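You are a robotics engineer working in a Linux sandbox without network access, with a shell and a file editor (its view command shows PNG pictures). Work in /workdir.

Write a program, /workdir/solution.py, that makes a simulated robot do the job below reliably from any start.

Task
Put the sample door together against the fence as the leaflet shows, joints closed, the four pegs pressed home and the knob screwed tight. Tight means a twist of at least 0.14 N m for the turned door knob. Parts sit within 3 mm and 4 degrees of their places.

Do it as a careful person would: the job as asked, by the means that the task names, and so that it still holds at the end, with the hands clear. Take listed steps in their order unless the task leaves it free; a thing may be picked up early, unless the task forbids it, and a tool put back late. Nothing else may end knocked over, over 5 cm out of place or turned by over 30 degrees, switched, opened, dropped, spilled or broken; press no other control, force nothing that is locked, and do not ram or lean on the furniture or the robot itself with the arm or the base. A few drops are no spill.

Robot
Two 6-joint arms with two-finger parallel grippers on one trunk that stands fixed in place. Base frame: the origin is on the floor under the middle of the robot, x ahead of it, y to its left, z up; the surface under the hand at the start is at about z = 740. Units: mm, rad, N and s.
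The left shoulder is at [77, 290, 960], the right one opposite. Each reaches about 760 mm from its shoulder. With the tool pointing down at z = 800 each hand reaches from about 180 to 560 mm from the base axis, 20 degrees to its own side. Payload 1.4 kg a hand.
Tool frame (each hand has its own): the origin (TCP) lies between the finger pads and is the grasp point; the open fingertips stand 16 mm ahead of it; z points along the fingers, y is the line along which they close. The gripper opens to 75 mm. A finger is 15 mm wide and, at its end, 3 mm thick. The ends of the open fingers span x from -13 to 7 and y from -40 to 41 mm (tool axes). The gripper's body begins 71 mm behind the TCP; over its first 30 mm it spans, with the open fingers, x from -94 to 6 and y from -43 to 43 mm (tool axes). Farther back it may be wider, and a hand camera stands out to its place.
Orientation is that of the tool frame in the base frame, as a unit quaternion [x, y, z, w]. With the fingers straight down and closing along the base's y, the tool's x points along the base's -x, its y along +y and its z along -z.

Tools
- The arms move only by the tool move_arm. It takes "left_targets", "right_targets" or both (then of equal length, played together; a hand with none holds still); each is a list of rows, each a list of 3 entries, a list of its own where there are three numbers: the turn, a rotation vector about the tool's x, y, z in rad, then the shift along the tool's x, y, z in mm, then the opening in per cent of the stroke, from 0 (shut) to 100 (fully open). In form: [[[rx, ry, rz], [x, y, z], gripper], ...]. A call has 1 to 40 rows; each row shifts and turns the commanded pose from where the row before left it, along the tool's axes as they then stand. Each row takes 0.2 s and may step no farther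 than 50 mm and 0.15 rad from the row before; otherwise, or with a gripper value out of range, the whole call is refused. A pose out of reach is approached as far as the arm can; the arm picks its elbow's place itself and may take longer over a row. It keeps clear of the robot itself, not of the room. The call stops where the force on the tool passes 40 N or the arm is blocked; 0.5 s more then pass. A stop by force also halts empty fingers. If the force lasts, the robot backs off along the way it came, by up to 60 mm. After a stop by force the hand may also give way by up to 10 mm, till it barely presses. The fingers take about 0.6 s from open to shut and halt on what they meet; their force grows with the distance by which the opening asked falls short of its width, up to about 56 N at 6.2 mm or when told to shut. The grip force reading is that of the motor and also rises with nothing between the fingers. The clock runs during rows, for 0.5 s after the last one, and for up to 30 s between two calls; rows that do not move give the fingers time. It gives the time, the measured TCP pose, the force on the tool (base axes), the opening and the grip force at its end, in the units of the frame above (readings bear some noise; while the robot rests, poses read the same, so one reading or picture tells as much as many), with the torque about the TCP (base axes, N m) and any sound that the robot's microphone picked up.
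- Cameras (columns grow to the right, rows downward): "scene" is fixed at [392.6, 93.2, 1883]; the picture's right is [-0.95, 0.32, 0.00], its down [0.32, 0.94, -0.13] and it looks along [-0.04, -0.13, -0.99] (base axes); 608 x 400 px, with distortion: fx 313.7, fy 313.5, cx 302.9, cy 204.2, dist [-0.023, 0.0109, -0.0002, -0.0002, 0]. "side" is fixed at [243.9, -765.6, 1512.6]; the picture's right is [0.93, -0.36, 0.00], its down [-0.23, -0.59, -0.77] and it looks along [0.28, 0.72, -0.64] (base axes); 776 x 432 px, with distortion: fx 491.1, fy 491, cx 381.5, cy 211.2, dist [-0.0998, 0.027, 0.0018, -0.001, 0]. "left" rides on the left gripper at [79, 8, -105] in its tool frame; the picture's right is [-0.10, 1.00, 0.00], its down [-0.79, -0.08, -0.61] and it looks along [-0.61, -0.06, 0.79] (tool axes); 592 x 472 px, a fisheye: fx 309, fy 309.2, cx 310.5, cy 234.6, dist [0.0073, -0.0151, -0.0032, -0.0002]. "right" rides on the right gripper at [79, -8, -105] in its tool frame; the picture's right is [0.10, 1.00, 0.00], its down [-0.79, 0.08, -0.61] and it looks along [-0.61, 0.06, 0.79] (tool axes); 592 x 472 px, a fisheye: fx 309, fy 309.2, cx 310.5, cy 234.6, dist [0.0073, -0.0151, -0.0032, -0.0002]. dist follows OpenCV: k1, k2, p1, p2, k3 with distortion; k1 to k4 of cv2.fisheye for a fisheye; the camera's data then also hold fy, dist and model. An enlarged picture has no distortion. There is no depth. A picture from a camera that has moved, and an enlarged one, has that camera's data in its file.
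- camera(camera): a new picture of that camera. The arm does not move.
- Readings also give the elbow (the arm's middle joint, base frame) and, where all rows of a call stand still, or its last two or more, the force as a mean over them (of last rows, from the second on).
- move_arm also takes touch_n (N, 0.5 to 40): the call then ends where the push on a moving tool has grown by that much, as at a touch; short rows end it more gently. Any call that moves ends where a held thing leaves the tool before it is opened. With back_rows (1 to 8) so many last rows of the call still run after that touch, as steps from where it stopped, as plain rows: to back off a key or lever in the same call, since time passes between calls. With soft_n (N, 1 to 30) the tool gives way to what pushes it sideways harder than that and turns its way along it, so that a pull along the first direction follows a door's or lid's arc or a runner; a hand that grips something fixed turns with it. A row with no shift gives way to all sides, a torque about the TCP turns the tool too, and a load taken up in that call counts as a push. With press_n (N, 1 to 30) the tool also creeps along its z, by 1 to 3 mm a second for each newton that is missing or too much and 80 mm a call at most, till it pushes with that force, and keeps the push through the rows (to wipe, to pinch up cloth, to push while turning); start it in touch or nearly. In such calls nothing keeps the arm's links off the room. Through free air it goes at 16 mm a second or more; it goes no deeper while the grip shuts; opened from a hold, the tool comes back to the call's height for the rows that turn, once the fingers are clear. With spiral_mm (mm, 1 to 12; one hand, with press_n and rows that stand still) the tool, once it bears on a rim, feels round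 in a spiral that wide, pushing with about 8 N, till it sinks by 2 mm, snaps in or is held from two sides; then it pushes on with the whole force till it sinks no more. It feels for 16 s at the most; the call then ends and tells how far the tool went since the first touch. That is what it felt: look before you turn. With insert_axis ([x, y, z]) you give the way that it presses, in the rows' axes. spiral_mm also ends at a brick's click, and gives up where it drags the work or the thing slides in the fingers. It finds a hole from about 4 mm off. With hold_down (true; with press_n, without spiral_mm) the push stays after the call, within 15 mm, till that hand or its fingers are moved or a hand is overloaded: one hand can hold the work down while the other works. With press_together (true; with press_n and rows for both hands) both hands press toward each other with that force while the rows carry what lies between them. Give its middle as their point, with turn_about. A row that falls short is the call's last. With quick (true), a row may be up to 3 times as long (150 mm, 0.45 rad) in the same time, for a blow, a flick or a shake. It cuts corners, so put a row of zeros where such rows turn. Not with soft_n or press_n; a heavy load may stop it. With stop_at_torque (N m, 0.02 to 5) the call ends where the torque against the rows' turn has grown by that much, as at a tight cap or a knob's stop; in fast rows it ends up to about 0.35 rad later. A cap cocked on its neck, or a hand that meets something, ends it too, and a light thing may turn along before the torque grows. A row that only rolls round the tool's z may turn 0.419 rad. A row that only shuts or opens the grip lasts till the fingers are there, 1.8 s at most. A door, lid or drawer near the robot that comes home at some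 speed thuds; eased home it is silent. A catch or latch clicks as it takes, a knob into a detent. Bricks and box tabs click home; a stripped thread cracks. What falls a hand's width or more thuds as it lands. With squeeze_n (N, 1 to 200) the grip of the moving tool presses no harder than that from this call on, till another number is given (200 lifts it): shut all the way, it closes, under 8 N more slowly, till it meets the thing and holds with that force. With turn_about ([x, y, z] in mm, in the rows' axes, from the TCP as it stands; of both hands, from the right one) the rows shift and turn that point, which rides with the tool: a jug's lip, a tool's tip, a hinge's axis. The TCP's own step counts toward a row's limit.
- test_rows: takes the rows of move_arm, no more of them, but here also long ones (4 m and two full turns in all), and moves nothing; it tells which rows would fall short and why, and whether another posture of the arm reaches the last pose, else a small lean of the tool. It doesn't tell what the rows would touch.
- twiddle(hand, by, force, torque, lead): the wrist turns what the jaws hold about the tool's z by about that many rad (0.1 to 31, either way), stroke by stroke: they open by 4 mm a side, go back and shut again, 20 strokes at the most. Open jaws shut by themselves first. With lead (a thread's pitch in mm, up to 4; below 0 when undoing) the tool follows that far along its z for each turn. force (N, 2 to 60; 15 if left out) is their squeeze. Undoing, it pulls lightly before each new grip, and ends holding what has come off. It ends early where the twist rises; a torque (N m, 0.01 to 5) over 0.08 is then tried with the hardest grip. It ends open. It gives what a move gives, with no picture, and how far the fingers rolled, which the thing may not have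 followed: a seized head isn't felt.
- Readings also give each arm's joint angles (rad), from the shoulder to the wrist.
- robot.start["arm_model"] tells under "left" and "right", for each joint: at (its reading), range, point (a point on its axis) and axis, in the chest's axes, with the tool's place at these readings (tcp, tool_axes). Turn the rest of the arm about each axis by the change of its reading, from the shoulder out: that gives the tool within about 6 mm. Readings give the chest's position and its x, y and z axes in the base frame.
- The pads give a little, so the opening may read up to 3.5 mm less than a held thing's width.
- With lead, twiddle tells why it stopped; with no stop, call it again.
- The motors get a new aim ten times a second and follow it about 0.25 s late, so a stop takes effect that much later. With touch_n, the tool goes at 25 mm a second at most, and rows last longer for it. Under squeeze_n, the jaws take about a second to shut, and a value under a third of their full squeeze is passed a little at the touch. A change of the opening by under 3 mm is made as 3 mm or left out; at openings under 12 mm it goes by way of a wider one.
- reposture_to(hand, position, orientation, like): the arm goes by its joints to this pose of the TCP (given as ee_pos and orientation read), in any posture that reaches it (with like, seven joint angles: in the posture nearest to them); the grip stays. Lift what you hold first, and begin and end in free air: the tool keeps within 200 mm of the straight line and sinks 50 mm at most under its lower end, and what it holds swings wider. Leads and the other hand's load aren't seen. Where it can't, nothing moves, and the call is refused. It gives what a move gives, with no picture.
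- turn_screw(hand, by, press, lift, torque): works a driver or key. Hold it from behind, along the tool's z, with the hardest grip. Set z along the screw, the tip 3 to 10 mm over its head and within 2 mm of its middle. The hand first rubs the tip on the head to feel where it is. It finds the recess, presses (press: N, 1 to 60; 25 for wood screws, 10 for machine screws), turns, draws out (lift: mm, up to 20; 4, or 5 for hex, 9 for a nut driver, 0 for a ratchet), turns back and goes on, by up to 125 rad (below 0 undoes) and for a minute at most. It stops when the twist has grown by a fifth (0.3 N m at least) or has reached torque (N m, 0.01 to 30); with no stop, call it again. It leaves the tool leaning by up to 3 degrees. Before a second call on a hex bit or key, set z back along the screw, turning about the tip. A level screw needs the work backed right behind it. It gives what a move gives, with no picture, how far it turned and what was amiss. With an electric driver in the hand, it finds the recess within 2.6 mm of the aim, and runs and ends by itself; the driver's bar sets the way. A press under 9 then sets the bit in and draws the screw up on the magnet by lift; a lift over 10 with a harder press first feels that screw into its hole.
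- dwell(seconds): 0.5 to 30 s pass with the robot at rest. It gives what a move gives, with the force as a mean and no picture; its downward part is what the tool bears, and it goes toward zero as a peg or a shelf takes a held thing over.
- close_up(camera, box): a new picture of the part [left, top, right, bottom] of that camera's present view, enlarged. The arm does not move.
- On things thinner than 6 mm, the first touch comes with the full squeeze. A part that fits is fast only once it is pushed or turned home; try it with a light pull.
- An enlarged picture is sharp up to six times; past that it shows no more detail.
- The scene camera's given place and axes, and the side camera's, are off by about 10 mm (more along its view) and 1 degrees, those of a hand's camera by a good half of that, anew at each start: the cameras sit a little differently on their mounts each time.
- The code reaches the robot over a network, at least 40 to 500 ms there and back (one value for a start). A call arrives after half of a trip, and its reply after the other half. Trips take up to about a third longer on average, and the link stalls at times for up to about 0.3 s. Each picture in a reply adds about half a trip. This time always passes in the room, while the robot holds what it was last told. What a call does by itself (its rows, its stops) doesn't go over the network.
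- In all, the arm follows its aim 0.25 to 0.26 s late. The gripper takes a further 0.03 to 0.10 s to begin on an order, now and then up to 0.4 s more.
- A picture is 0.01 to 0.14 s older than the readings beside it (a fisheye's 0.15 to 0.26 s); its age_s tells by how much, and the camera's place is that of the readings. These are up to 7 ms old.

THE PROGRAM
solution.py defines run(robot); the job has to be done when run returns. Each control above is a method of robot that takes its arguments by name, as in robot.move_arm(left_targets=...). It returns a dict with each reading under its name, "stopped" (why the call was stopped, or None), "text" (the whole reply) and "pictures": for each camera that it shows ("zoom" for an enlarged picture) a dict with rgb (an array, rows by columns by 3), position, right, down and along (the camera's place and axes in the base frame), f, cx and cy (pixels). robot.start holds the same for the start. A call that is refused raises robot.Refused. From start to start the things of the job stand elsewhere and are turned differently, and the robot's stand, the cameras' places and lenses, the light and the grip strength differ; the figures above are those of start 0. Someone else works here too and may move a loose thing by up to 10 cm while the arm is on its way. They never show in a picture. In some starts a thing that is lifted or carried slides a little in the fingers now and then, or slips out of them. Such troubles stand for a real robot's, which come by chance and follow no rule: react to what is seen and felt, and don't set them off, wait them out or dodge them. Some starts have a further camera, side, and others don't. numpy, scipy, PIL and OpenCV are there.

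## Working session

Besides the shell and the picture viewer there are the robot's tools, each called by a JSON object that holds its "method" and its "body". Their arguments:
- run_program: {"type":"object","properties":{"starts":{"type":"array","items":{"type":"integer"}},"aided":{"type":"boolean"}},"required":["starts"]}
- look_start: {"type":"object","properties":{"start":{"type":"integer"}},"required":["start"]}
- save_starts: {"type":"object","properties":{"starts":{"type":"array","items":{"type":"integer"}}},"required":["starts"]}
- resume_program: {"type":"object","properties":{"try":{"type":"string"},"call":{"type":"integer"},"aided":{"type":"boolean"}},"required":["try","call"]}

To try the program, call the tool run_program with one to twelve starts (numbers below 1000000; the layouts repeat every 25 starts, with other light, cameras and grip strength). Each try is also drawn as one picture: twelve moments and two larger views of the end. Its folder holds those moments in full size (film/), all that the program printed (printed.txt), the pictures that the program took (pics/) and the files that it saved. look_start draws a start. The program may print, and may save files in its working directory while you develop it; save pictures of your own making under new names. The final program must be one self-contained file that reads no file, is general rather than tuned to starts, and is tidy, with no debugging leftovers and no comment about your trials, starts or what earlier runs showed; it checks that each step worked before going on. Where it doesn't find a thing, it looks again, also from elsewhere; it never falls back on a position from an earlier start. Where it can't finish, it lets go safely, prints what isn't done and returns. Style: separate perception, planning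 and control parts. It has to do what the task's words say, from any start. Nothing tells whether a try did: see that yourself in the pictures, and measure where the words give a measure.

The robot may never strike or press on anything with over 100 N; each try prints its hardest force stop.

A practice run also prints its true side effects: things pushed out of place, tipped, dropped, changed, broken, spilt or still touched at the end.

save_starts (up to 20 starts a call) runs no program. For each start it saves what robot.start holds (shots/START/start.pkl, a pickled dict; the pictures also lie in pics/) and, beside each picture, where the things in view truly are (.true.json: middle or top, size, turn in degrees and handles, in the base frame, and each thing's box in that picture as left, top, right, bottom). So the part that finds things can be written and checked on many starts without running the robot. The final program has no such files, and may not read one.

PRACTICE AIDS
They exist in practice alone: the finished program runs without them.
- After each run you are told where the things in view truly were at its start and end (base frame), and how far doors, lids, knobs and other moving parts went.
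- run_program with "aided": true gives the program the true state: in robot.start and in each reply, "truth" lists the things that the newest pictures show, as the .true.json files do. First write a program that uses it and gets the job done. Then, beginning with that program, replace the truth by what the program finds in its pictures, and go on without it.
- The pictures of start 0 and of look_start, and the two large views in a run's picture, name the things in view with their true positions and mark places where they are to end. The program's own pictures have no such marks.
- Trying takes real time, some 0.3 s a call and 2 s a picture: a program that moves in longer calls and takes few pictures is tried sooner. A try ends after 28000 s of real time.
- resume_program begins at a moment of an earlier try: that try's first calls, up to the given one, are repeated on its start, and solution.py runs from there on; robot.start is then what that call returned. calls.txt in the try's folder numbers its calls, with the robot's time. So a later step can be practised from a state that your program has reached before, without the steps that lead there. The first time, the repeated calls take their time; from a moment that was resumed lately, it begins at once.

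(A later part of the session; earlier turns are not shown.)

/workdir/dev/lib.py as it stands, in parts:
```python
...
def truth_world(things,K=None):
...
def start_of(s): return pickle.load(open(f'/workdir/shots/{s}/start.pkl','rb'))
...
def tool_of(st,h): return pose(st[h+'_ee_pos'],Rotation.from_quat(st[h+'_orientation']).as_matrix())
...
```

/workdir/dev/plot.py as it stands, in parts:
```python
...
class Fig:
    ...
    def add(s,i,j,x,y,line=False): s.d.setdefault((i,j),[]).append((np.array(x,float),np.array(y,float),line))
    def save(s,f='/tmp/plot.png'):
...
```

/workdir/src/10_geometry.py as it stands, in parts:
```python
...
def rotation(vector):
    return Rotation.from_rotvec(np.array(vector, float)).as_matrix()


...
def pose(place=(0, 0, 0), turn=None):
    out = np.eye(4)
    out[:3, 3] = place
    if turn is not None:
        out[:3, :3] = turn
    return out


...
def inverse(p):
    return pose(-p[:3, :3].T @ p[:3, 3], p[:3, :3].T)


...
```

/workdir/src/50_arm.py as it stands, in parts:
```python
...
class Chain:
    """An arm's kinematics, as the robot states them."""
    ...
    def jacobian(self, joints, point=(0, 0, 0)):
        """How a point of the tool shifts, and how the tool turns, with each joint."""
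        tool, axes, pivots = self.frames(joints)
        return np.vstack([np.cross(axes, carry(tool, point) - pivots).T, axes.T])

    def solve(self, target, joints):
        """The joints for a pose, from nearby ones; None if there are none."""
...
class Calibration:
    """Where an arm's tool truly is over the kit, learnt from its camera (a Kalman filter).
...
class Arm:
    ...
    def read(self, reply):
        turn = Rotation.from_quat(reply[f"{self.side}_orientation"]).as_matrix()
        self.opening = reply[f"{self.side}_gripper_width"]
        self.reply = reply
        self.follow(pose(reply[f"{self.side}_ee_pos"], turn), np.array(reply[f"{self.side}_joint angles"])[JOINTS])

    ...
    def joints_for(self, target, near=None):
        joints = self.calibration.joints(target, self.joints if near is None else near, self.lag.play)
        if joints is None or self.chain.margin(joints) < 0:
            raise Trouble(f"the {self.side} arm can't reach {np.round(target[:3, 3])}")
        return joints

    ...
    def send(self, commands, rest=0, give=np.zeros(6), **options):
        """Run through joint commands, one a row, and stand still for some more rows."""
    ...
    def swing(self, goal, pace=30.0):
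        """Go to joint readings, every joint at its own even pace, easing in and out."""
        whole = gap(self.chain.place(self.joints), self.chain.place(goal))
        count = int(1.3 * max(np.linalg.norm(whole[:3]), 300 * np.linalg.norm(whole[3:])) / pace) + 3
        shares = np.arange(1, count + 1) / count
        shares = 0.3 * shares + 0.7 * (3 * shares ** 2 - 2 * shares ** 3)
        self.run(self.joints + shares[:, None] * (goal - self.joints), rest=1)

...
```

```bash
cd /workdir; cat > /tmp/a.py <<'E'
import sys; sys.path.insert(0,'/workdir/dev')
from lib import *
L=pickle.load(open('runs/013_start11/log.pkl','rb'))
D=np.degrees
print(len(L))
for i,d in enumerate(L[:60]):
    if d['h']!='right': continue
    print(i,d['n'],'want',D(d['goal']-d['q0']),'du',D(d['u']-d['u0']),'dq',D(d['q']-d['q0']),'lag',D(d['u']-d['q']))
E
python3 /tmp/a.py | sed 's/  */ /g' | cut -c1-200
```

```text
519
1 24 want [ 69.94 41.77 -37.49 -16.05 6.31 68.46] du [ 70.44 43.57 -38.29 -17.05 7.11 69.26] dq [ 70.27 42.18 -37.37 -15.81 6.26 68.26] lag [ 0.17 1.39 -0.92 -1.24 0.86 0.99]
2 1 want [-0.35 -0.48 0. -0.34 0. 0.17] du [-1.32 -3.79 0. -0.33 0. 0.16] dq [-0.53 -0.27 0.13 -0.48 0.08 0.23] lag [-0.62 -2.13 -1.05 -1.08 0.78 0.93]
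3 1 want [ 0. -0.27 0. 0. -0.55 0. ] du [ 0. -0.27 0. 0. -2.04 0. ] dq [-0.14 -0.7 -0.06 -0.35 -0.67 0.1 ] lag [-0.48 -1.7 -0.99 -0.73 -0.59 0.83]
4 1 want [ 0. 0.46 0. 0.41 -0.28 -0.28] du [ 0. 3.61 0. 2.18 -0.29 -1.75] dq [ 0.07 0.51 -0.35 0.61 -0.07 0. ] lag [-0.54 1.4 -0.65 0.83 -0.81 -0.92]
5 1 want [ 0. 0.15 0. 0. 0. -0.36] du [ 0. 0.17 0. 0. 0. -0.33] dq [-0.04 0.21 0.23 0.14 -0.14 -0.34] lag [-0.5 1.36 -0.88 0.69 -0.66 -0.91]
6 1 want [ 0. 0. -0.32 0. 0. 0. ] du [ 0. 0. -0.75 0. 0. 0. ] dq [-0.01 0.07 -0.82 0.11 -0.19 -0.37] lag [-0.49 1.29 -0.8 0.58 -0.47 -0.54]
7 1 want [0. 0. 0.36 0. 0. 0. ] du [0. 0. 0.82 0. 0. 0. ] dq [-0.06 0.07 -0.23 0.1 -0.11 -0.06] lag [-0.43 1.22 0.25 0.48 -0.36 -0.48]
8 1 want [0. 0. 0.49 0. 0. 0.25] du [0. 0. 0.29 0. 0. 1.73] dq [ 0.04 0.06 -0.07 0.09 0.15 0.49] lag [-0.47 1.16 0.61 0.39 -0.51 0.76]
9 1 want [ 0. 0. 0.45 0. 0. -0.17] du [ 0. 0. 0.16 0. 0. -1.74] dq [-0.05 -0.09 0.21 -0.19 -0.12 -0.16] lag [-0.42 1.26 0.55 0.58 -0.4 -0.82]
10 1 want [0. 0. 0.43 0. 0. 0. ] du [0. 0. 0.28 0. 0. 0. ] dq [-0.01 -0.01 0.04 -0.03 -0. -0.01] lag [-0.41 1.27 0.79 0.62 -0.39 -0.81]
11 1 want [0. 0. 0.41 0. 0. 0. ] du [0. 0. 0.16 0. 0. 0. ] dq [ 0.03 0.12 -0.04 0.14 0.13 -0.09] lag [-0.44 1.15 0.99 0.48 -0.52 -0.72]
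12 4 want [ 0.38 1. 5.29 -6.21 1. 0.4 ] du [ 0.95 1.09 4.98 -7.01 1.21 1.96] dq [ 0.38 0.64 5.11 -5.38 0.17 0.62] lag [ 0.13 1.6 0.87 -1.15 0.51 0.62]
13 1 want [ 0. 0.46 0. -0.66 0.84 -0.21] du [ 0. 0.31 0. -0.26 0.46 -1.75] dq [-0.01 0.39 0.11 -0.32 0.28 -0.15] lag [ 0.14 1.51 0.76 -1.09 0.7 -0.99]
14 1 want [ 0. 0. 0. -0.42 0.54 0. ] du [ 0. 0. 0. -0.22 0.22 0. ] dq [-0.04 0.2 -0.06 -0. -0. -0.38] lag [ 0.18 1.31 0.83 -1.31 0.92 -0.61]
15 1 want [ 0. 0. -0.33 0. 0.45 0.41] du [ 0. 0. -1.45 0. 0.12 1.8 ] dq [ 0.05 0.07 -0.03 -0.06 0.19 0.26] lag [ 0.13 1.24 -0.59 -1.25 0.85 0.93]
16 1 want [ 0. 0. -0.34 0. 0.35 0. ] du [ 0. 0. -0.19 0. 0.19 0. ] dq [ 0.01 -0.04 -0.15 -0.07 0.23 0.44] lag [ 0.12 1.29 -0.64 -1.18 0.82 0.5 ]
17 1 want [0. 0. 0. 0. 0.25 0. ] du [0. 0. 0. 0. 0.17 0. ] dq [ 0. 0.02 -0.03 -0.09 0.06 -0.01] lag [ 0.12 1.27 -0.61 -1.09 0.93 0.51]
18 1 want [ 0. 0. 0. 0. 0. -0.52] du [ 0. 0. 0. 0. 0. -1.89] dq [-0.03 0.07 -0.22 0.2 0.07 -0.27] lag [ 0.15 1.2 -0.39 -1.29 0.86 -1.12]
19 1 want [-0.36 0.99 -1.82 0.53 -0.06 -0.49] du [-1.14 1.21 -1.93 1.27 -1.02 -0.36] dq [-0.42 0.79 -1.22 -0.1 0.03 -0.8 ] lag [-0.57 1.62 -1.1 0.08 -0.19 -0.69]
20 1 want [ 0. 0. 0. 0. -0.26 0.24] du [ 0. 0. 0. 0. -0.22 1.66] dq [-0.06 0.13 -0.07 0. 0.1 0.05] lag [-0.51 1.49 -1.02 0.08 -0.51 0.93]
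21 1 want [ 0. -0.19 0. 0. -0.56 0. ] du [ 0. -3.44 0. 0. -0.36 0. ] dq [-0.09 -0.14 -0.72 0.01 -0.3 0. ] lag [-0.42 -1.81 -0.3 0.07 -0.57 0.92]
22 1 want [ 0. 0.31 0. 0.78 -0.49 0. ] du [ 0. 3.63 0. 0.63 -0.34 0. ] dq [-0.04 0.17 -0.05 0.05 -0.38 0.01] lag [-0.38 1.65 -0.25 0.64 -0.53 0.91]
23 1 want [ 0. 0.18 0. 0.76 -0.21 0. ] du [ 0. 0.1 0. 0.28 -0.14 0. ] dq [-0.01 0.28 0.01 0.27 -0.21 0.04] lag [-0.37 1.47 -0.26 0.65 -0.47 0.87]
24 1 want [0. 0. 0. 0.42 0. 0. ] du [0. 0. 0. 0.09 0. 0. ] dq [-0.01 0.07 -0.11 0.13 -0.06 0. ] lag [-0.36 1.4 -0.16 0.61 -0.41 0.87]
25 1 want [0. 0. 0. 0.38 0. 0. ] du [0. 0. 0. 0.18 0. 0. ] dq [-0. -0. 0. -0. -0. -0.] lag [-0.36 1.4 -0.16 0.79 -0.41 0.87]
26 1 want [0. 0. 0. 0.38 0. 0. ] du [0. 0. 0. 0.12 0. 0. ] dq [0. 0.14 0.14 0.4 0.01 0.15] lag [-0.37 1.26 -0.29 0.51 -0.42 0.71]
27 1 want [ 0. -0.34 0. 0. 0. 0. ] du [ 0. -3.51 0. 0. 0. 0. ] dq [-0.08 -0.22 -0.02 0.06 -0.06 -0.2 ] lag [-0.29 -2.03 -0.28 0.45 -0.36 0.91]
28 1 want [0. 0. 0. 0. 0. 0.54] du [0. 0. 0. 0. 0. 1.07] dq [ 0. -0.34 0.02 -0.04 0.08 1.01] lag [-0.29 -1.7 -0.3 0.49 -0.44 0.97]
29 1 want [ 0. 0.22 0. 0. -0.17 -0.72] du [ 0. 3.36 0. 0. -0.22 -1.81] dq [ 0.06 0.17 -0.07 0.04 0.03 -0.17] lag [-0.35 1.49 -0.23 0.45 -0.69 -0.67]
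30 6 want [ 3.26 -7.34 7.13 11.26 -6.19 3.05] du [ 3.77 -10.66 7.44 11.34 -6.12 4.78] dq [ 2.97 -7.01 5.91 11.11 -5.88 3.22] lag [ 0.45 -2.17 1.31 0.69 -0.92 0.89]
31 1 want [ 0. 0. 0.76 0.59 -1. -0.33] du [ 0. 0. 0.32 0.53 -0.9 -1.67] dq [-0.04 -0.35 0.9 0.28 -1. -0.15] lag [ 0.49 -1.82 0.73 0.93 -0.81 -0.63]
32 1 want [0. 0.26 0. 0.18 0. 0. ] du [0. 3.46 0. 0.02 0. 0. ] dq [ 0.08 0.23 0. 0.46 -0.2 0.08] lag [ 0.41 1.41 0.72 0.49 -0.61 -0.71]
33 1 want [ 0. 0. 0. -0.29 0.31 -0.22] du [ 0. 0. 0. -1.33 1.25 -0.13] dq [-0.03 0.46 -0.03 -0.11 0.06 -0.03] lag [ 0.44 0.95 0.75 -0.73 0.58 -0.8 ]
34 1 want [ 0. -0.43 0. 0. 0.23 0. ] du [ 0. -3.46 0. 0. 0.11 0. ] dq [ 0.02 -0.59 0.21 -0.22 0.14 0.03] lag [ 0.41 -1.92 0.54 -0.51 0.55 -0.83]
35 4 want [ 0.26 1.71 4.04 -5.96 0.7 -0.09] du [ 0.32 4.89 4.19 -6.04 0.65 0. ] dq [ 0.22 1.87 3.74 -5.76 0.38 -0.36] lag [ 0.52 1.1 0.99 -0.79 0.82 -0.48]
36 1 want [0. 0. 0. 0. 0.19 0. ] du [0. 0. 0. 0. 0.03 0. ] dq [ 0. 0.05 -0.03 -0.01 0. -0.11] lag [ 0.52 1.05 1.02 -0.78 0.85 -0.36]
37 1 want [0. 0. 0. 0. 0.16 0. ] du [0. 0. 0. 0. 0.05 0. ] dq [ 0.05 0.03 -0.03 0.07 0.09 0.05] lag [ 0.47 1.02 1.06 -0.85 0.8 -0.41]
38 1 want [0. 0. 0. 0. 0.18 0. ] du [0. 0. 0. 0. 0.14 0. ] dq [ 0. 0.05 -0.03 0.02 0.25 -0.11] lag [ 0.47 0.97 1.08 -0.87 0.69 -0.3 ]
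39 1 want [-0.45 0.88 -1.65 0.61 -0.03 0.01] du [-1.21 1.09 -2.88 1.94 -1.14 1.11] dq [-0.32 0.56 -0.75 0.29 -0.06 0.25] lag [-0.42 1.5 -1.05 0.78 -0.38 0.56]
40 1 want [ 0. 0. -0.47 0. 0.4 0. ] du [0. 0. 0.04 0. 1.51 0. ] dq [-0.03 0.26 -0.54 0.4 0.19 -0.03] lag [-0.39 1.24 -0.47 0.38 0.94 0.59]
41 1 want [ 0. -0.17 0. -0.44 0. -0.28] du [ 0. -3.36 0. -1.59 0. -1.62] dq [-0.05 -0.2 0.04 -0.31 0.33 -0.16] lag [-0.34 -1.92 -0.51 -0.9 0.62 -0.87]
42 1 want [ 0. 0. 0. 0. -0.29 0.3 ] du [ 0. 0. 0. 0. -1.31 1.78] dq [ 0.02 0.09 -0.39 0.01 -0.22 0.13] lag [-0.36 -2.01 -0.12 -0.91 -0.48 0.77]
43 1 want [0. 0. 0.24 0. 0. 0. ] du [0. 0. 1.25 0. 0. 0. ] dq [ 0.03 -0.34 0.63 -0.38 0.07 0.03] lag [-0.39 -1.66 0.5 -0.53 -0.54 0.75]
44 1 want [0. 0.11 0. 0. 0. 0. ] du [0. 3.18 0. 0. 0. 0. ] dq [-0.02 0.22 0.03 0.01 -0.04 -0.02] lag [-0.37 1.29 0.48 -0.53 -0.51 0.77]
45 1 want [ 0. -0.13 0. 0. 0. 0. ] du [ 0. -3.31 0. 0. 0. 0. ] dq [-0.03 -0.07 -0. 0. -0.09 -0.03] lag [-0.34 -1.95 0.48 -0.53 -0.41 0.8 ]
46 6 want [-6.54 1.28 -9.87 5.06 1.83 -6.72] du [ -6.64 4.56 -10.82 6.14 2.92 -8.2 ] dq [-6.67 1.38 -9.33 4.58 1.74 -6.74] lag [-0.3 1.22 -1.01 1.02 0.77 -0.67]
47 1 want [ 0. -0.42 0. 0. -0.23 0. ] du [ 0. -3.61 0. 0. -1.45 0. ] dq [ 0.04 -0.11 -0.38 0.34 -0.04 0.04] lag [-0.35 -2.27 -0.63 0.68 -0.63 -0.71]
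48 1 want [0. 0. 0. 0. 0. 0.12] du [0. 0. 0. 0. 0. 1.58] dq [-0.04 -0.37 0.28 -0.22 -0.09 0.07] lag [-0.3 -1.91 -0.9 0.9 -0.54 0.8 ]
49 1 want [0. 0.12 0. 0. 0. 0. ] du [0. 3.25 0. 0. 0. 0. ] dq [-0.01 0.14 0.03 -0.06 -0.05 -0.01] lag [-0.29 1.21 -0.93 0.96 -0.48 0.81]
50 4 want [ 0.15 1.71 3.86 -5.38 0.29 -0.09] du [ 0.92 1.72 4.71 -6.29 1.43 -1.55] dq [ 0.42 1.83 2.54 -4.1 0.26 -0.16] lag [ 0.21 1.1 1.24 -1.23 0.69 -0.58]
51 1 want [0. 0.62 0. 0. 0.73 0.24] du [0. 0.68 0. 0. 0.71 1.64] dq [-0.04 0.46 0.19 -0.24 0.3 0.08] lag [ 0.25 1.31 1.05 -1. 1.1 0.98]
52 1 want [0. 0. 0. 0. 0.31 0. ] du [0. 0. 0. 0. 0.07 0. ] dq [ 0.01 0.19 -0.15 0.08 0.21 0.13] lag [ 0.24 1.12 1.2 -1.07 0.97 0.85]
53 1 want [ 0. 0. 0. 0. 0. -0.34] du [ 0. 0. 0. 0. 0. -1.76] dq [-0.01 -0.02 0.11 -0.09 -0. -0.12] lag [ 0.24 1.15 1.09 -0.98 0.97 -0.79]
54 1 want [ 0. 0. 0. 0. 0. -0.16] du [ 0. 0. 0. 0. 0. -0.03] dq [-0. -0.03 0.08 -0.05 -0. -0. ] lag [ 0.25 1.18 1.02 -0.93 0.97 -0.81]
55 1 want [ 0. 0. 0. 0. 0. -0.1] du [ 0. 0. 0. 0. 0. -0.01] dq [ 0.04 0.04 -0.05 0.07 0.1 0.04] lag [ 0.21 1.13 1.07 -1. 0.87 -0.86]
56 1 want [ 0. 0. 0. 0. 0. -0.1] du [ 0. 0. 0. 0. 0. -0.01] dq [-0.02 -0.04 0.1 -0.06 -0. -0.02] lag [ 0.22 1.17 0.97 -0.94 0.87 -0.85]
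57 1 want [ 0. -0.13 0. 0. 0. 0. ] du [ 0. -3.35 0. 0. 0. 0. ] dq [ 0.04 -0.21 0.24 -0.17 0.21 0.03] lag [ 0.19 -1.97 0.73 -0.77 0.66 -0.88]
58 1 want [0. 0. 0. 0. 0. 0.2] du [0. 0. 0. 0. 0. 1.72] dq [ 0.01 -0.03 0.11 -0.07 0. 0.01] lag [ 0.17 -1.93 0.63 -0.7 0.66 0.83]
59 1 want [0. 0. 0. 0. 0. 0.2] du [0. 0. 0. 0. 0. 0.09] dq [ 0.01 0.01 -0.02 0.01 0. 0.01] lag [ 0.16 -1.95 0.65 -0.71 0.66 0.91]
```

```bash
cd /workdir; ls runs/009_start11 runs/013_start11; cat > /tmp/a.py <<'E'
import sys; sys.path.insert(0,'/workdir/dev')
from lib import *
L=pickle.load(open('runs/009_start11/log.pkl','rb'))
print(type(L),len(L)); print(L[5] if isinstance(L,list) else L.keys())
E
python3 /tmp/a.py | cut -c1-3000; head -c 1500 runs/013_start11/calls.txt
```

```text
runs/009_start11:
calls.txt
down745.png
down760.png
down790.png
film
film.png
log.pkl
pics
printed.txt
push530.png
push595.png
solution.py

runs/013_start11:
calls.txt
film
film.png
log.pkl
pics
printed.txt
solution.py
<class 'list'> 205
{'stopped': None, 'text': "t: 8.3\nleft_ee_pos: [297.3, 330.8, 951.5]\nleft_orientation: [-0.004, 1.0, 0.004, -0.001]\nleft_wrist_force: [-0.6, -0.5, 0.6]\nleft_torque: [0.02, 0.04, 0.05]\nleft_gripper_width: 74.9\nleft_gripper_force: 0.1\nleft_joint angles: [-0.105, 0.049, 0.0, 1.888, 1.204, 1.581, -0.098]\nleft_elbow: [93.1, 303.0, 1224.1]\nright_ee_pos: [432.1, -100.2, 853.4]\nright_orientation: [-0.002, 1.0, 0.007, 0.005]\nright_wrist_force: [-1.4, -1.4, -0.3]\nright_torque: [0.02, 0.0, 0.04]\nright_gripper_width: 74.9\nright_gripper_force: 0.1\nright_joint angles: [0.445, 0.805, 0.0, 1.201, 1.121, 1.562, 0.44]\nright_elbow: [250.0, -210.0, 1143.1]\nright joints allow a turn about the tool's z of: [1.571, -2.618]\nchest position: [0.2, 0.0, 959.8]\nchest axes: [[1.0, 0.0, 0.0], [0.0,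 1.0, 0.0], [0.0, 0.0, 1.0]]", 't': 8.3, 'left_ee_pos': [297.3, 330.8, 951.5], 'left_orientation': [-0.004, 1.0, 0.004, -0.001], 'left_wrist_force': [-0.6, -0.5, 0.6], 'left_torque': [0.02, 0.04, 0.05], 'left_gripper_width': 74.9, 'left_gripper_force': 0.1, 'left_joint angles': [-0.105, 0.049, 0.0, 1.888, 1.204, 1.581, -0.098], 'left_elbow': [93.1, 303.0, 1224.1], 'right_ee_pos': [432.1, -100.2, 853.4], 'right_orientation': [-0.002, 1.0, 0.007, 0.005], 'right_wrist_force': [-1.4, -1.4, -0.3], 'right_torque': [0.02, 0.0, 0.04], 'right_gripper_width': 74.9, 'right_gripper_force': 0.1, 'right_joint angles': [0.445, 0.805, 0.0, 1.201, 1.121, 1.562, 0.44], 'right_elbow': [250.0, -210.0, 1143.1], "right joints allow a turn about the tool's z of": [1.571, -2.618], 'chest position': [0.2, 0.0, 959.8], 'chest axes': [[1.0, 0.0, 0.0], [0.0, 1.0, 0.0], [0.0, 0.0, 1.0]], 'truth': [{'name': 'tongued stile', 'centre': [344.0, -325.0, 771.0], 'size': [260.0, 43.0, 29.0], 'yaw': 90.0, 'tilt': 0, 'foot_top_z': [757.0, 786.0]}, {'name': 'tenoned rail', 'centre': [500.0, -235.0, 766.0], 'size': [38.0, 198.0, 18.0], 'yaw': -90.0, 'tilt': 0, 'foot_top_z': [757.0, 775.0]}, {'name': 'tenoned rail', 'centre': [500.0, -310.0, 766.0], 'size': [38.0, 198.0, 18.0], 'yaw': -90.0, 'tilt': 0, 'foot_top_z': [757.0, 775.0]}, {'name': 'tongued board', 'centre': [350.0, 275.0, 766.0], 'size': [193.0, 41.0, 18.0], 'yaw': -90.0, 'tilt': 0, 'foot_top_z': [757.0, 775.0]}, {'name': 'tongued board', 'centre': [424.0, 275.0, 766.0], 'size': [193.0, 41.0, 18.0], 'yaw': -90.0, 'tilt': 0, 'foot_top_z': [757.0, 775.0]}, {'name': 'tongued board', 'centre': [498.0, 275.0, 766.0], 'size': [193.0, 41.0, 18.0], 'yaw': -90.0, 'tilt': 0, 'foot_top_z': [757.0, 775.0]}, {'name': 'tongued board', 'centre': [572.0, 275.0, 766.0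], 'size': [193.0, 41.0, 18.0], 'yaw': -90.0, 'tilt': 0, 'foot_top_z': [757.0, 775.0]}, {'name': 'walnut peg', 'centre': [465.0, -405.0, 776.0], 'size': [8.0, 8.0, 35.0], 'yaw': 0.0, 'tilt': 0, 'foot_top_z': [759.0, 794.0]}, {'name': 'walnut peg', 'centre': [503.0, -405.0, 776.0], 'size': [8.0, 8.0, 35.0], 'yaw': 0.0, 'tilt': 0, 'foot_top_z': [759.0, 794.0]}, {'name': 'walnut peg', 'centre': [541.
       [ 0.,  1.,  0.],
       [ 0.,  0., -1.]])), 'right': (array([ 426.68, -100.74,  846.99]), array([[-1.  ,  0.  , -0.01],
       [ 0.  ,  1.  , -0.01],
       [ 0.01, -0.01, -1.  ]]))}, 'pics': {}}
1 5.5 s move_arm
2 11.4 s move_arm
3 12.3 s move_arm
4 13.2 s move_arm
5 14.2 s move_arm
6 15.1 s move_arm
7 16.0 s move_arm
8 16.9 s move_arm
9 17.8 s move_arm
10 18.8 s move_arm
11 19.7 s move_arm
12 20.6 s move_arm
13 22.5 s move_arm
14 23.4 s move_arm
15 24.4 s move_arm
16 25.3 s move_arm
17 26.3 s move_arm
18 27.2 s move_arm
19 28.1 s move_arm
20 29.1 s move_arm
21 30.0 s move_arm
22 30.9 s move_arm
23 31.8 s move_arm
24 32.7 s move_arm
25 33.6 s move_arm
26 34.6 s move_arm
27 35.5 s move_arm
28 36.4 s move_arm
29 37.3 s move_arm
30 38.2 s move_arm
31 40.6 s move_arm
32 41.5 s move_arm
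33 42.4 s move_arm
34 43.3 s move_arm
35 44.2 s move_arm
36 46.2 s move_arm
37 47.1 s move_arm
38 48.0 s move_arm
39 48.9 s move_arm
40 50.0 s move_arm
41 51.0 s move_arm
42 51.9 s move_arm
43 52.8 s move_arm
44 53.9 s move_arm
45 55.0 s move_arm
46 55.9 s move_arm
47 58.2 s move_arm
48 59.1 s move_arm
49 60.0 s move_arm
50 61.0 s move_arm
51 62.9 s move_arm
52 63.8 s move_arm
53 64.7 s move_arm
54 65.6 s move_arm
55 66.6 s move_arm
56 67.5 s move_arm
57 68.4 s move_arm
58 69.3 s move_arm
59 70.2 s move_arm
60 71.2 s move_arm
61 72.1 s move_arm
62 73.0 s move_arm
63 73.9 s move_arm
64 75.0 s move_arm
65 75.9 s move_arm
66 76.8 s move_arm
67 77.7 s move_arm
68 78.6 s move_arm
69 81.0 s move_arm
70 81.9 s move_arm
71 82.8 s move_arm
72 83.7 s move_arm
73 84.6 s move_arm
74 86.7 s move_arm
75 87.6 s move_arm
76 88.7 s move_arm
77 90.0 s move_arm
78 90.9 s move_arm
79 91.8 s move_arm
80 92.8 s
```

```bash
cd /workdir; cat > /tmp/a.py <<'E'
import sys; sys.path.insert(0,'/workdir/dev')
from lib import *
np.set_printoptions(precision=4)
L=pickle.load(open('runs/009_start11/log.pkl','rb'))
L=[d for d in L if 'left_ee_pos' in d]
for d in L[4:16]: print(d['left_ee_pos'],d['left_orientation'],d['left_joint angles'],d['chest position'])
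for k in ('left_ee_pos','left_orientation','left_joint angles','chest position'):
    print(k,np.std([d[k] for d in L[10:100]],axis=0))
st=start_of(11); c=Chain(st,'right')
R=[]
for d in L[3:150]:
    q=np.array(d['right_joint angles'])[JOINTS]; s=c.solve(tool_of(d,'right'),q); R.append(np.degrees(s-q))
R=np.array(R); print(R.mean(0),R.std(0),np.diff(R,axis=0).std(0)/1.414)
print(R[:12])
print(st['arm_model']['right'])
print([ (k,v) for k,v in st['pictures']['right'].items() if k!='rgb'])
E
python3 /tmp/a.py | cut -c1-1500
```

```text
[297.3, 330.8, 951.5] [-0.004, 1.0, 0.004, -0.001] [-0.105, 0.049, 0.0, 1.888, 1.204, 1.581, -0.098] [0.2, 0.0, 959.8]
[297.3, 330.8, 951.5] [-0.004, 1.0, 0.004, -0.001] [-0.105, 0.049, 0.0, 1.888, 1.204, 1.581, -0.098] [0.2, 0.0, 959.8]
[297.3, 330.8, 951.5] [-0.004, 1.0, 0.004, -0.001] [-0.105, 0.049, 0.0, 1.888, 1.204, 1.581, -0.098] [0.2, 0.0, 959.8]
[297.3, 330.9, 951.5] [-0.004, 1.0, 0.004, -0.001] [-0.105, 0.049, 0.0, 1.888, 1.204, 1.58, -0.098] [0.2, 0.0, 959.8]
[297.3, 330.9, 951.4] [-0.004, 1.0, 0.004, -0.001] [-0.105, 0.049, 0.0, 1.888, 1.204, 1.58, -0.098] [0.2, 0.0, 959.8]
[297.3, 330.9, 951.4] [-0.004, 1.0, 0.004, -0.001] [-0.105, 0.049, 0.0, 1.888, 1.204, 1.58, -0.098] [0.2, 0.0, 959.8]
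[297.3, 330.9, 951.4] [-0.004, 1.0, 0.004, -0.001] [-0.105, 0.049, 0.0, 1.888, 1.204, 1.58, -0.098] [0.2, 0.0, 959.8]
[297.3, 331.0, 951.4] [-0.004, 1.0, 0.004, -0.001] [-0.105, 0.049, 0.0, 1.888, 1.204, 1.58, -0.098] [0.2, 0.0, 959.8]
[297.3, 331.0, 951.4] [-0.004, 1.0, 0.004, -0.001] [-0.105, 0.051, 0.0, 1.888, 1.204, 1.58, -0.098] [0.2, 0.0, 959.8]
[297.3, 331.0, 951.4] [-0.004, 1.0, 0.004, -0.001] [-0.105, 0.051, 0.0, 1.888, 1.204, 1.58, -0.098] [0.2, 0.0, 959.8]
[297.3, 331.0, 951.3] [-0.004, 1.0, 0.004, -0.001] [-0.105, 0.051, 0.0, 1.888, 1.204, 1.58, -0.098] [0.2, 0.0, 959.8]
[297.3, 331.0, 951.3] [-0.004, 1.0, 0.004, -0.001] [-0.105, 0.051, 0.0, 1.888, 1.204, 1.58, -0.098] [0.2, 0.0, 959.8]
left_ee_pos [0.2222 0.2197 0.4089]
left_orientation [0.     0.     0.     0.0004]
left_joint angles [0.0012 0.0014 0.     0.     0.0005 0.001  0.0011]
chest position [0. 0. 0.]
[ 0.0138 -0.0713  0.077  -0.0046 -0.0069  0.0244] [0.0384 0.0685 0.0991 0.0854 0.0542 0.0501] [0.037  0.0628 0.0989 0.0857 0.0491 0.0502]
[[ 0.085  -0.0072 -0.0404  0.08   -0.0173  0.0339]
 [ 0.0851 -0.0072 -0.0404  0.0228 -0.0173  0.0339]
 [ 0.0129  0.0057 -0.0604  0.0309  0.0229  0.0755]
 [ 0.0125 -0.1609  0.234  -0.1291 -0.037  -0.1   ]
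 [-0.0012 -0.1319  0.09    0.0125 -0.0906  0.0574]
 [-0.0106 -0.1428  0.2397 -0.1402  0.042   0.1633]
 [ 0.0418 -0.0783  0.0564  0.0138  0.0624 -0.0669]
 [-0.0161 -0.2048  0.216  -0.076  -0.0172  0.1104]
 [ 0.0387 -0.118   0.0082  0.05   -0.0233  0.0562]
 [-0.0032 -0.0579  0.1166 -0.0413  0.0416 -0.0314]
 [ 0.0593 -0.0362  0.1316 -0.0405 -0.006  -0.121 ]
 [-0.0172 -0.0786  0.074   0.0037  0.0053 -0.0155]]
{'at': [-0.6552, 0.08465, 0.0, 1.76976, 1.2987, 1.58109, -0.64176], 'range': [[-2.58309, 3.01942], [-1.53589, 2.05949], [0.0, 0.0], [0.03491, 3.05433], [-1.53589, 1.53589], [0.03491, 3.10669], [-2.05949, 2.05949]], 'point': [[60.0, -300.0, -40.9], [75.9, -312.2, 0.0], [75.9, -312.2, 0.0], [93.6, -325.8, 263.1], [293.4, -479.3, 252.1], [324.0, -502.9, 177.6], [292.1, -478.9, 142.8]], 'axis': [[0.0, 0.0, 1.0], [0.6094, 0.7929, 0.0], [0.0, 0.0, 0.0], [0.6094, 0.7929, 0.0], [0.6094, 0.7929, 0.0], [-0.7928, 0.6093, 0.0115], [-0.0154, -0.0012, -0.9999]], 'slides': [False, False, False, False, False, False, False], 'tcp': [246.1, -478.4, 12.5], 'tool_axes': [[-0.9998, 0.0134, 0.0154], [0.0133, 0.9999, -0.0014], [-0.0154, -0.0012, -0.9999]]}
[('position', array([ 167.9, -485.6, 1079.4])), ('right', array([-0.0837,  0.9965, -0.001 ])), ('down', array([0.7965, 0.0675, 0.6008])), ('along', array([ 0.5988,  0.0496, -0.7995])), ('f', 309.0), ('cx', 310.5), ('cy', 234.6), ('fy', 309.2), ('dist', array([ 0.0073, -0.0151, -0.0032, -0.0002])), ('model', 'fisheye'), ('age_s', 0.189)]
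```

```bash
cd /workdir; cat > solution.py <<'E'
import sys
sys.path.insert(0,'/workdir/dev')
from lib import *
DOWN=np.diag([-1.,1,-1])
def ori(yaw,tilt): return rotation((0,0,np.radians(yaw)))@rotation((0,-np.radians(tilt),0))@DOWN
def run(robot):
    K,B=truth_world(robot.start['truth']); rng=np.random.default_rng(1); LOG=[]
    arms={h:Arm(robot,h) for h in('left','right')}
    for a in arms.values(): a.calibration=Calibration(a.chain,K)
    L=arms['left']; L.swing(L.joints_for(inverse(K)@pose((180,508,1000),ori(60,0))))
    a=arms['right']
    a.swing(a.joints_for(pose((0,-130,170),ori(0,10))))
    def step(tag,du,n=1,rest=0):
        u=a.command; du=np.radians(du*np.ones(6))
        a.send([u+du*(k+1)/n for k in range(n)],rest)
        LOG.append(dict(tag=tag,u=a.command,q=np.array(a.reply['right_joint angles'])[JOINTS],qi=a.joints,t=a.reply['t']))
    r=np.degrees(FRICTION_LAG); S=np.array([1,1,-1,1,1,1.])
    step('big',S*5,4)
    for i in range(8): step('hold',0)
    for i in range(20): step('fine',S*.1)
    for i in range(4): step('hold',0)
    step('rev',-S*(2*r-.5))
    for i in range(20): step('fine',-S*.1)
    for size in(.3,.3,.3,.6,.6,1.,1.):
        step('size',-S*size); step('hold',0)
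    step('big',S*6,4,2)
    for i in range(3): step('hold',0)
    for i in range(6): step('j2',np.array([0,-2.5,0,0,0,0])*(-1)**i)
    for k in range(8):
        s=S*(-1)**(k+1); m=[.3,.3,.6,.6,.3,.3,.6,.6][k]
        step('back',s*(2*r+m),1 if k<4 else 4); step('hold',0); step('hold',0)
    for k in range(6):
        s=S*(-1)**(k+1)
        step('slow',s*(2*r+1.5),12); step('hold',0)
    pickle.dump(LOG,open('log.pkl','wb'))
E
```

```text
(no output)
```

{"method": "run_program", "body": {"starts": [11], "aided": true}}

```text
start 11: the program ran to its end; ended at 134 s after 116 calls; force stops 0; side effects: none; picture: runs/014_start11/film.png
truly, at the start (base frame, mm): tongued stile middle [344.0, -325.0, 771.0], turned 90.0 degrees; tenoned rail middle [500.0, -235.0, 766.0], turned -90.0 degrees; tenoned rail middle [500.0, -310.0, 766.0], turned -90.0 degrees; tongued board middle [350.0, 275.0, 766.0], turned -90.0 degrees; tongued board middle [424.0, 275.0, 766.0], turned -90.0 degrees; tongued board middle [498.0, 275.0, 766.0], turned -90.0 degrees; tongued board middle [572.0, 275.0, 766.0], turned -90.0 degrees; walnut peg middle [465.0, -405.0, 776.0], turned 0.0 degrees; walnut peg middle [503.0, -405.0, 776.0], turned 0.0 degrees; walnut peg middle [541.0, -405.0, 776.0], turned 0.0 degrees; walnut peg middle [579.0, -405.0, 776.0], turned 0.0 degrees; turned door knob middle [413.0, -386.0, 771.0], turned -163.0 degrees; sample door kit board middle [460.0, -30.0, 755.0], turned -90.0 degrees; grooved stile middle [572.0, -30.0, 766.0], turned -90.0 degrees
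truly, at the end (base frame, mm): tongued stile middle [344.0, -325.0, 771.0], turned 90.0 degrees; tenoned rail middle [500.0, -235.0, 766.0], turned -90.0 degrees; tenoned rail middle [500.0, -310.0, 766.0], turned -90.0 degrees; tongued board middle [350.0, 275.0, 766.0], turned -90.0 degrees; tongued board middle [424.0, 275.0, 766.0], turned -90.0 degrees; tongued board middle [498.0, 275.0, 766.0], turned -90.0 degrees; tongued board middle [572.0, 275.0, 766.0], turned -90.0 degrees; walnut peg middle [465.0, -405.0, 776.0], turned 0.0 degrees; walnut peg middle [503.0, -405.0, 776.0], turned 0.0 degrees; walnut peg middle [541.0, -405.0, 776.0], turned 0.0 degrees; walnut peg middle [579.0, -405.0, 776.0], turned 0.0 degrees; turned door knob middle [413.0, -386.0, 771.0], turned -163.0 degrees; sample door kit board middle [460.0, -30.0, 755.0], turned -90.0 degrees; grooved stile middle [572.0, -30.0, 766.0], turned -90.0 degrees; sample door leaflet middle [753.0, -82.0, 873.0], turned -94.0 degrees
```

```bash
cd /workdir; cat > /tmp/a.py <<'E'
import sys; sys.path.insert(0,'/workdir/dev')
from lib import *
from plot import Fig
L=pickle.load(open('runs/014_start11/log.pkl','rb'))
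D=np.degrees
U=D([d['u'] for d in L]);Q=D([d['q'] for d in L]);QI=D([d['qi'] for d in L])
f=Fig(6,1,1400,170)
for j in range(6):
    f.add(j,0,np.arange(len(L)),U[:,j]-Q[:,j],True); f.add(j,0,np.arange(len(L)),U[:,j]-QI[:,j])
f.save()
last=None
for i,d in enumerate(L):
    if d['tag']!=last and d['tag']!='hold': print(i,d['tag'],end='; '); last=d['tag']
f=Fig(2,3,460,330)
for j in range(6): f.add(j//3,j%3,np.arange(54),Q[:54,j],True)
f.save('/tmp/plot2.png')
E
python3 /tmp/a.py
```

```text
0 big; 9 fine; 33 rev; 34 fine; 54 size; 68 big; 72 j2; 78 back; 102 slow; 
```

View /tmp/plot.png

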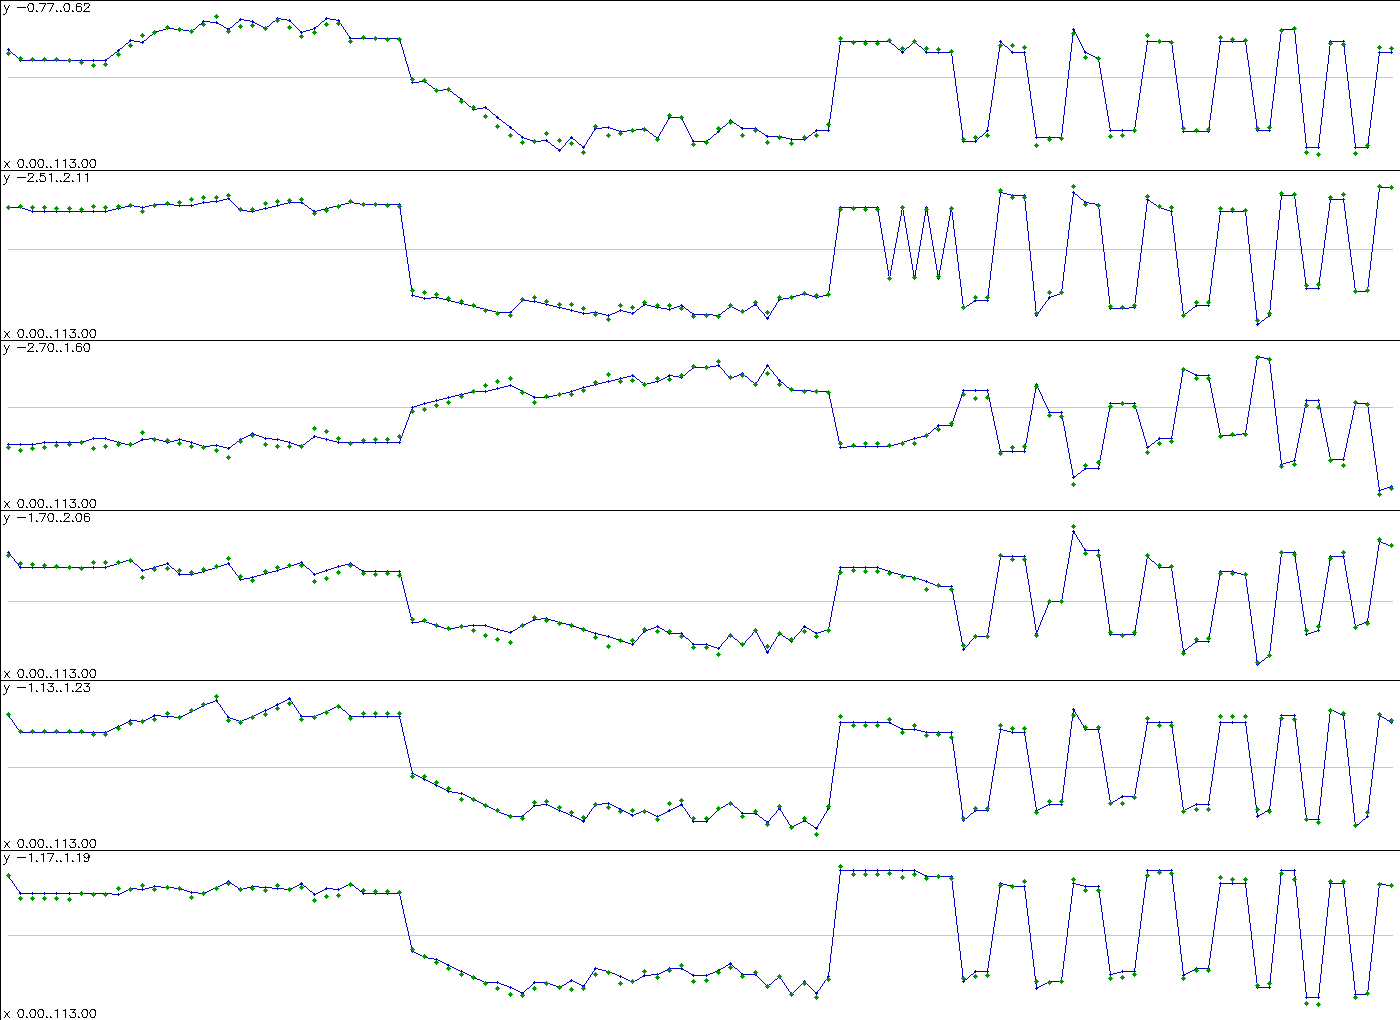

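View /tmp/plot2.png

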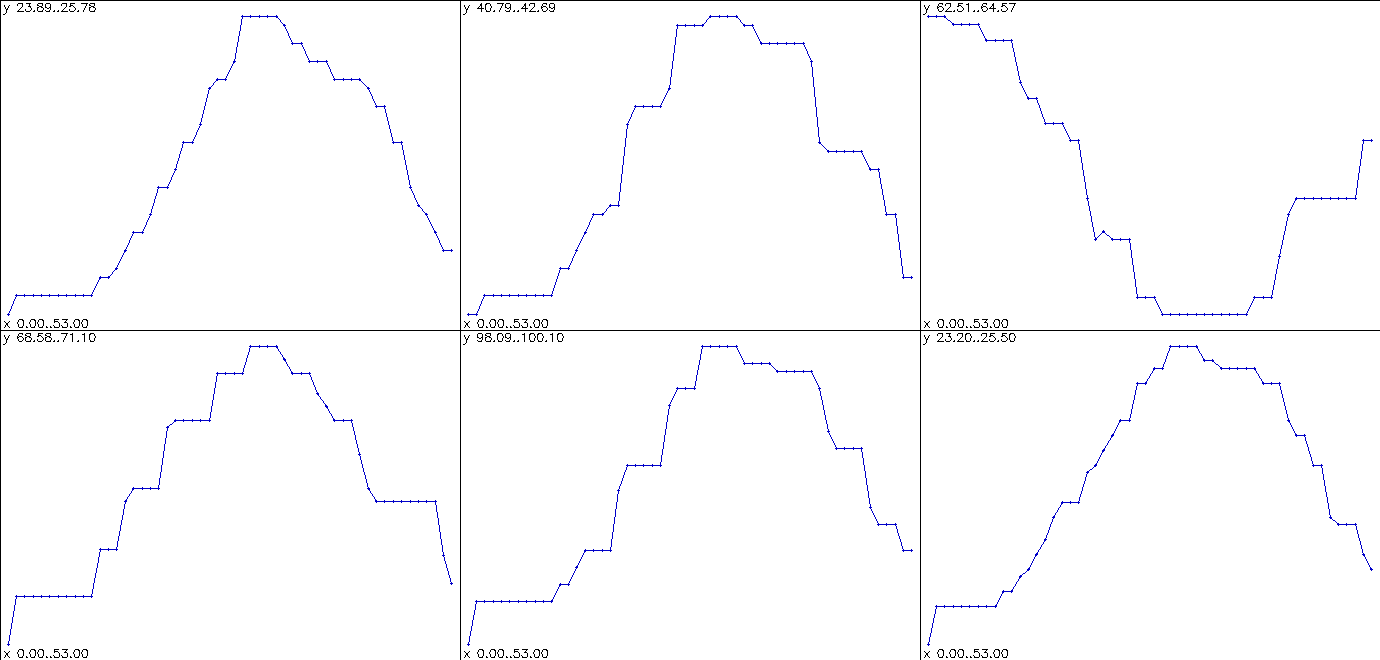

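```bash
cd /workdir; python3 - <<'E'
s=open('solution.py').read()
s=s.replace("t=a.reply['t']))","t=a.reply['t'],r={k:v for k,v in a.reply.items() if k!='truth'}))")
i=s.index("    step('big',S*5,4)"); j=s.index("    pickle.dump")
s=s[:i]+'''    step('big',S*5,4); step('hold',0,3)
    for k in range(12):
        s=S*(-1)**(k+1)
        step('slow',s*(2*r+1.5),12); step('hold',0,3)
    for k in range(12):
        s=S*(-1)**(k+1)
        step('quick',s*(2*r+1.5),1); step('hold',0,3)
    S=np.array([1,1,1,1,1,1.])
    for k in range(12):
        s=S*(-1)**(k+1)
        step('slow+',s*(2*r+1.5),12); step('hold',0,3)
    for k in range(8): step('j2',np.array([0,-2.,0,0,0,0])*(-1)**k,2); step('hold',0,3)
'''+s[j:]
open('solution.py','w').write(s)
E
```

```text
(no output)
```

{"method": "run_program", "body": {"starts": [11], "aided": true}}

```text
start 11: the program ran to its end; ended at 167 s after 92 calls; force stops 0; side effects: none; picture: runs/015_start11/film.png
truly, at the start (base frame, mm): tongued stile middle [344.0, -325.0, 771.0], turned 90.0 degrees; tenoned rail middle [500.0, -235.0, 766.0], turned -90.0 degrees; tenoned rail middle [500.0, -310.0, 766.0], turned -90.0 degrees; tongued board middle [350.0, 275.0, 766.0], turned -90.0 degrees; tongued board middle [424.0, 275.0, 766.0], turned -90.0 degrees; tongued board middle [498.0, 275.0, 766.0], turned -90.0 degrees; tongued board middle [572.0, 275.0, 766.0], turned -90.0 degrees; walnut peg middle [465.0, -405.0, 776.0], turned 0.0 degrees; walnut peg middle [503.0, -405.0, 776.0], turned 0.0 degrees; walnut peg middle [541.0, -405.0, 776.0], turned 0.0 degrees; walnut peg middle [579.0, -405.0, 776.0], turned 0.0 degrees; turned door knob middle [413.0, -386.0, 771.0], turned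 -163.0 degrees; sample door kit board middle [460.0, -30.0, 755.0], turned -90.0 degrees; grooved stile middle [572.0, -30.0, 766.0], turned -90.0 degrees
truly, at the end (base frame, mm): tongued stile middle [344.0, -325.0, 771.0], turned 90.0 degrees; tenoned rail middle [500.0, -235.0, 766.0], turned -90.0 degrees; tenoned rail middle [500.0, -310.0, 766.0], turned -90.0 degrees; tongued board middle [350.0, 275.0, 766.0], turned -90.0 degrees; tongued board middle [424.0, 275.0, 766.0], turned -90.0 degrees; tongued board middle [498.0, 275.0, 766.0], turned -90.0 degrees; tongued board middle [572.0, 275.0, 766.0], turned -90.0 degrees; walnut peg middle [465.0, -405.0, 776.0], turned 0.0 degrees; walnut peg middle [503.0, -405.0, 776.0], turned 0.0 degrees; walnut peg middle [541.0, -405.0, 776.0], turned 0.0 degrees; walnut peg middle [579.0, -405.0, 776.0], turned 0.0 degrees; turned door knob middle [413.0, -386.0, 771.0], turned -163.0 degrees; sample door kit board middle [460.0, -30.0, 755.0], turned -90.0 degrees; grooved stile middle [572.0, -30.0, 766.0], turned -90.0 degrees; sample door leaflet middle [753.0, -82.0, 873.0], turned -94.0 degrees
```

```bash
cd /workdir; cat > /tmp/a.py <<'E'
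import sys; sys.path.insert(0,'/workdir/dev')
from lib import *
from plot import Fig
L=pickle.load(open('runs/015_start11/log.pkl','rb')); c=Chain(start_of(11),'right')
D=np.degrees
print(L[1]['r']['text'][-700:])
L=[d for d in L if d['tag']=='hold']
U=D([d['u'] for d in L]);Q=D([d['q'] for d in L])
T=[]
for d in L:
    J=c.jacobian(d['q']); r=d['r']; F=r.get('right_mean force',r['right_wrist_force'])
    T.append(-(J[:3].T@F/1000+J[3:].T@r['right_torque']))
T=np.array(T)
f=Fig(6,3,460,160)
for j in range(6):
    f.add(j,0,np.arange(len(L)),U[:,j]-Q[:,j],True); f.add(j,1,np.arange(len(L)),T[:,j],True); f.add(j,2,U[:,j]-Q[:,j],T[:,j])
f.save()
E
python3 /tmp/a.py
```

```text
.81]
left_torque: [0.03, 0.0, 0.03]
left_gripper_width: 74.9
left_gripper_force: 0.1
left_joint angles: [-1.047, 0.028, 0.0, 1.707, 1.398, 1.567, 0.0]
left_elbow: [74.0, 324.1, 1224.1]
right_ee_pos: [454.1, -131.9, 908.7]
right_orientation: [-0.002, 0.996, -0.047, 0.074]
right_wrist_force: [-5.1, -2.2, -2.1]
right_mean force: [-4.18, -2.5, -0.81]
right_torque: [0.05, 0.01, 0.04]
right_gripper_width: 74.9
right_gripper_force: 0.1
right_joint angles: [0.421, 0.714, 0.0, 1.124, 1.206, 1.717, 0.408]
right_elbow: [236.2, -221.0, 1158.9]
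right joints allow a turn about the tool's z of: [1.571, -2.618]
chest position: [0.2, 0.0, 959.8]
chest axes: [[1.0, 0.0, 0.0], [0.0, 1.0, 0.0], [0.0, 0.0, 1.0]]
```

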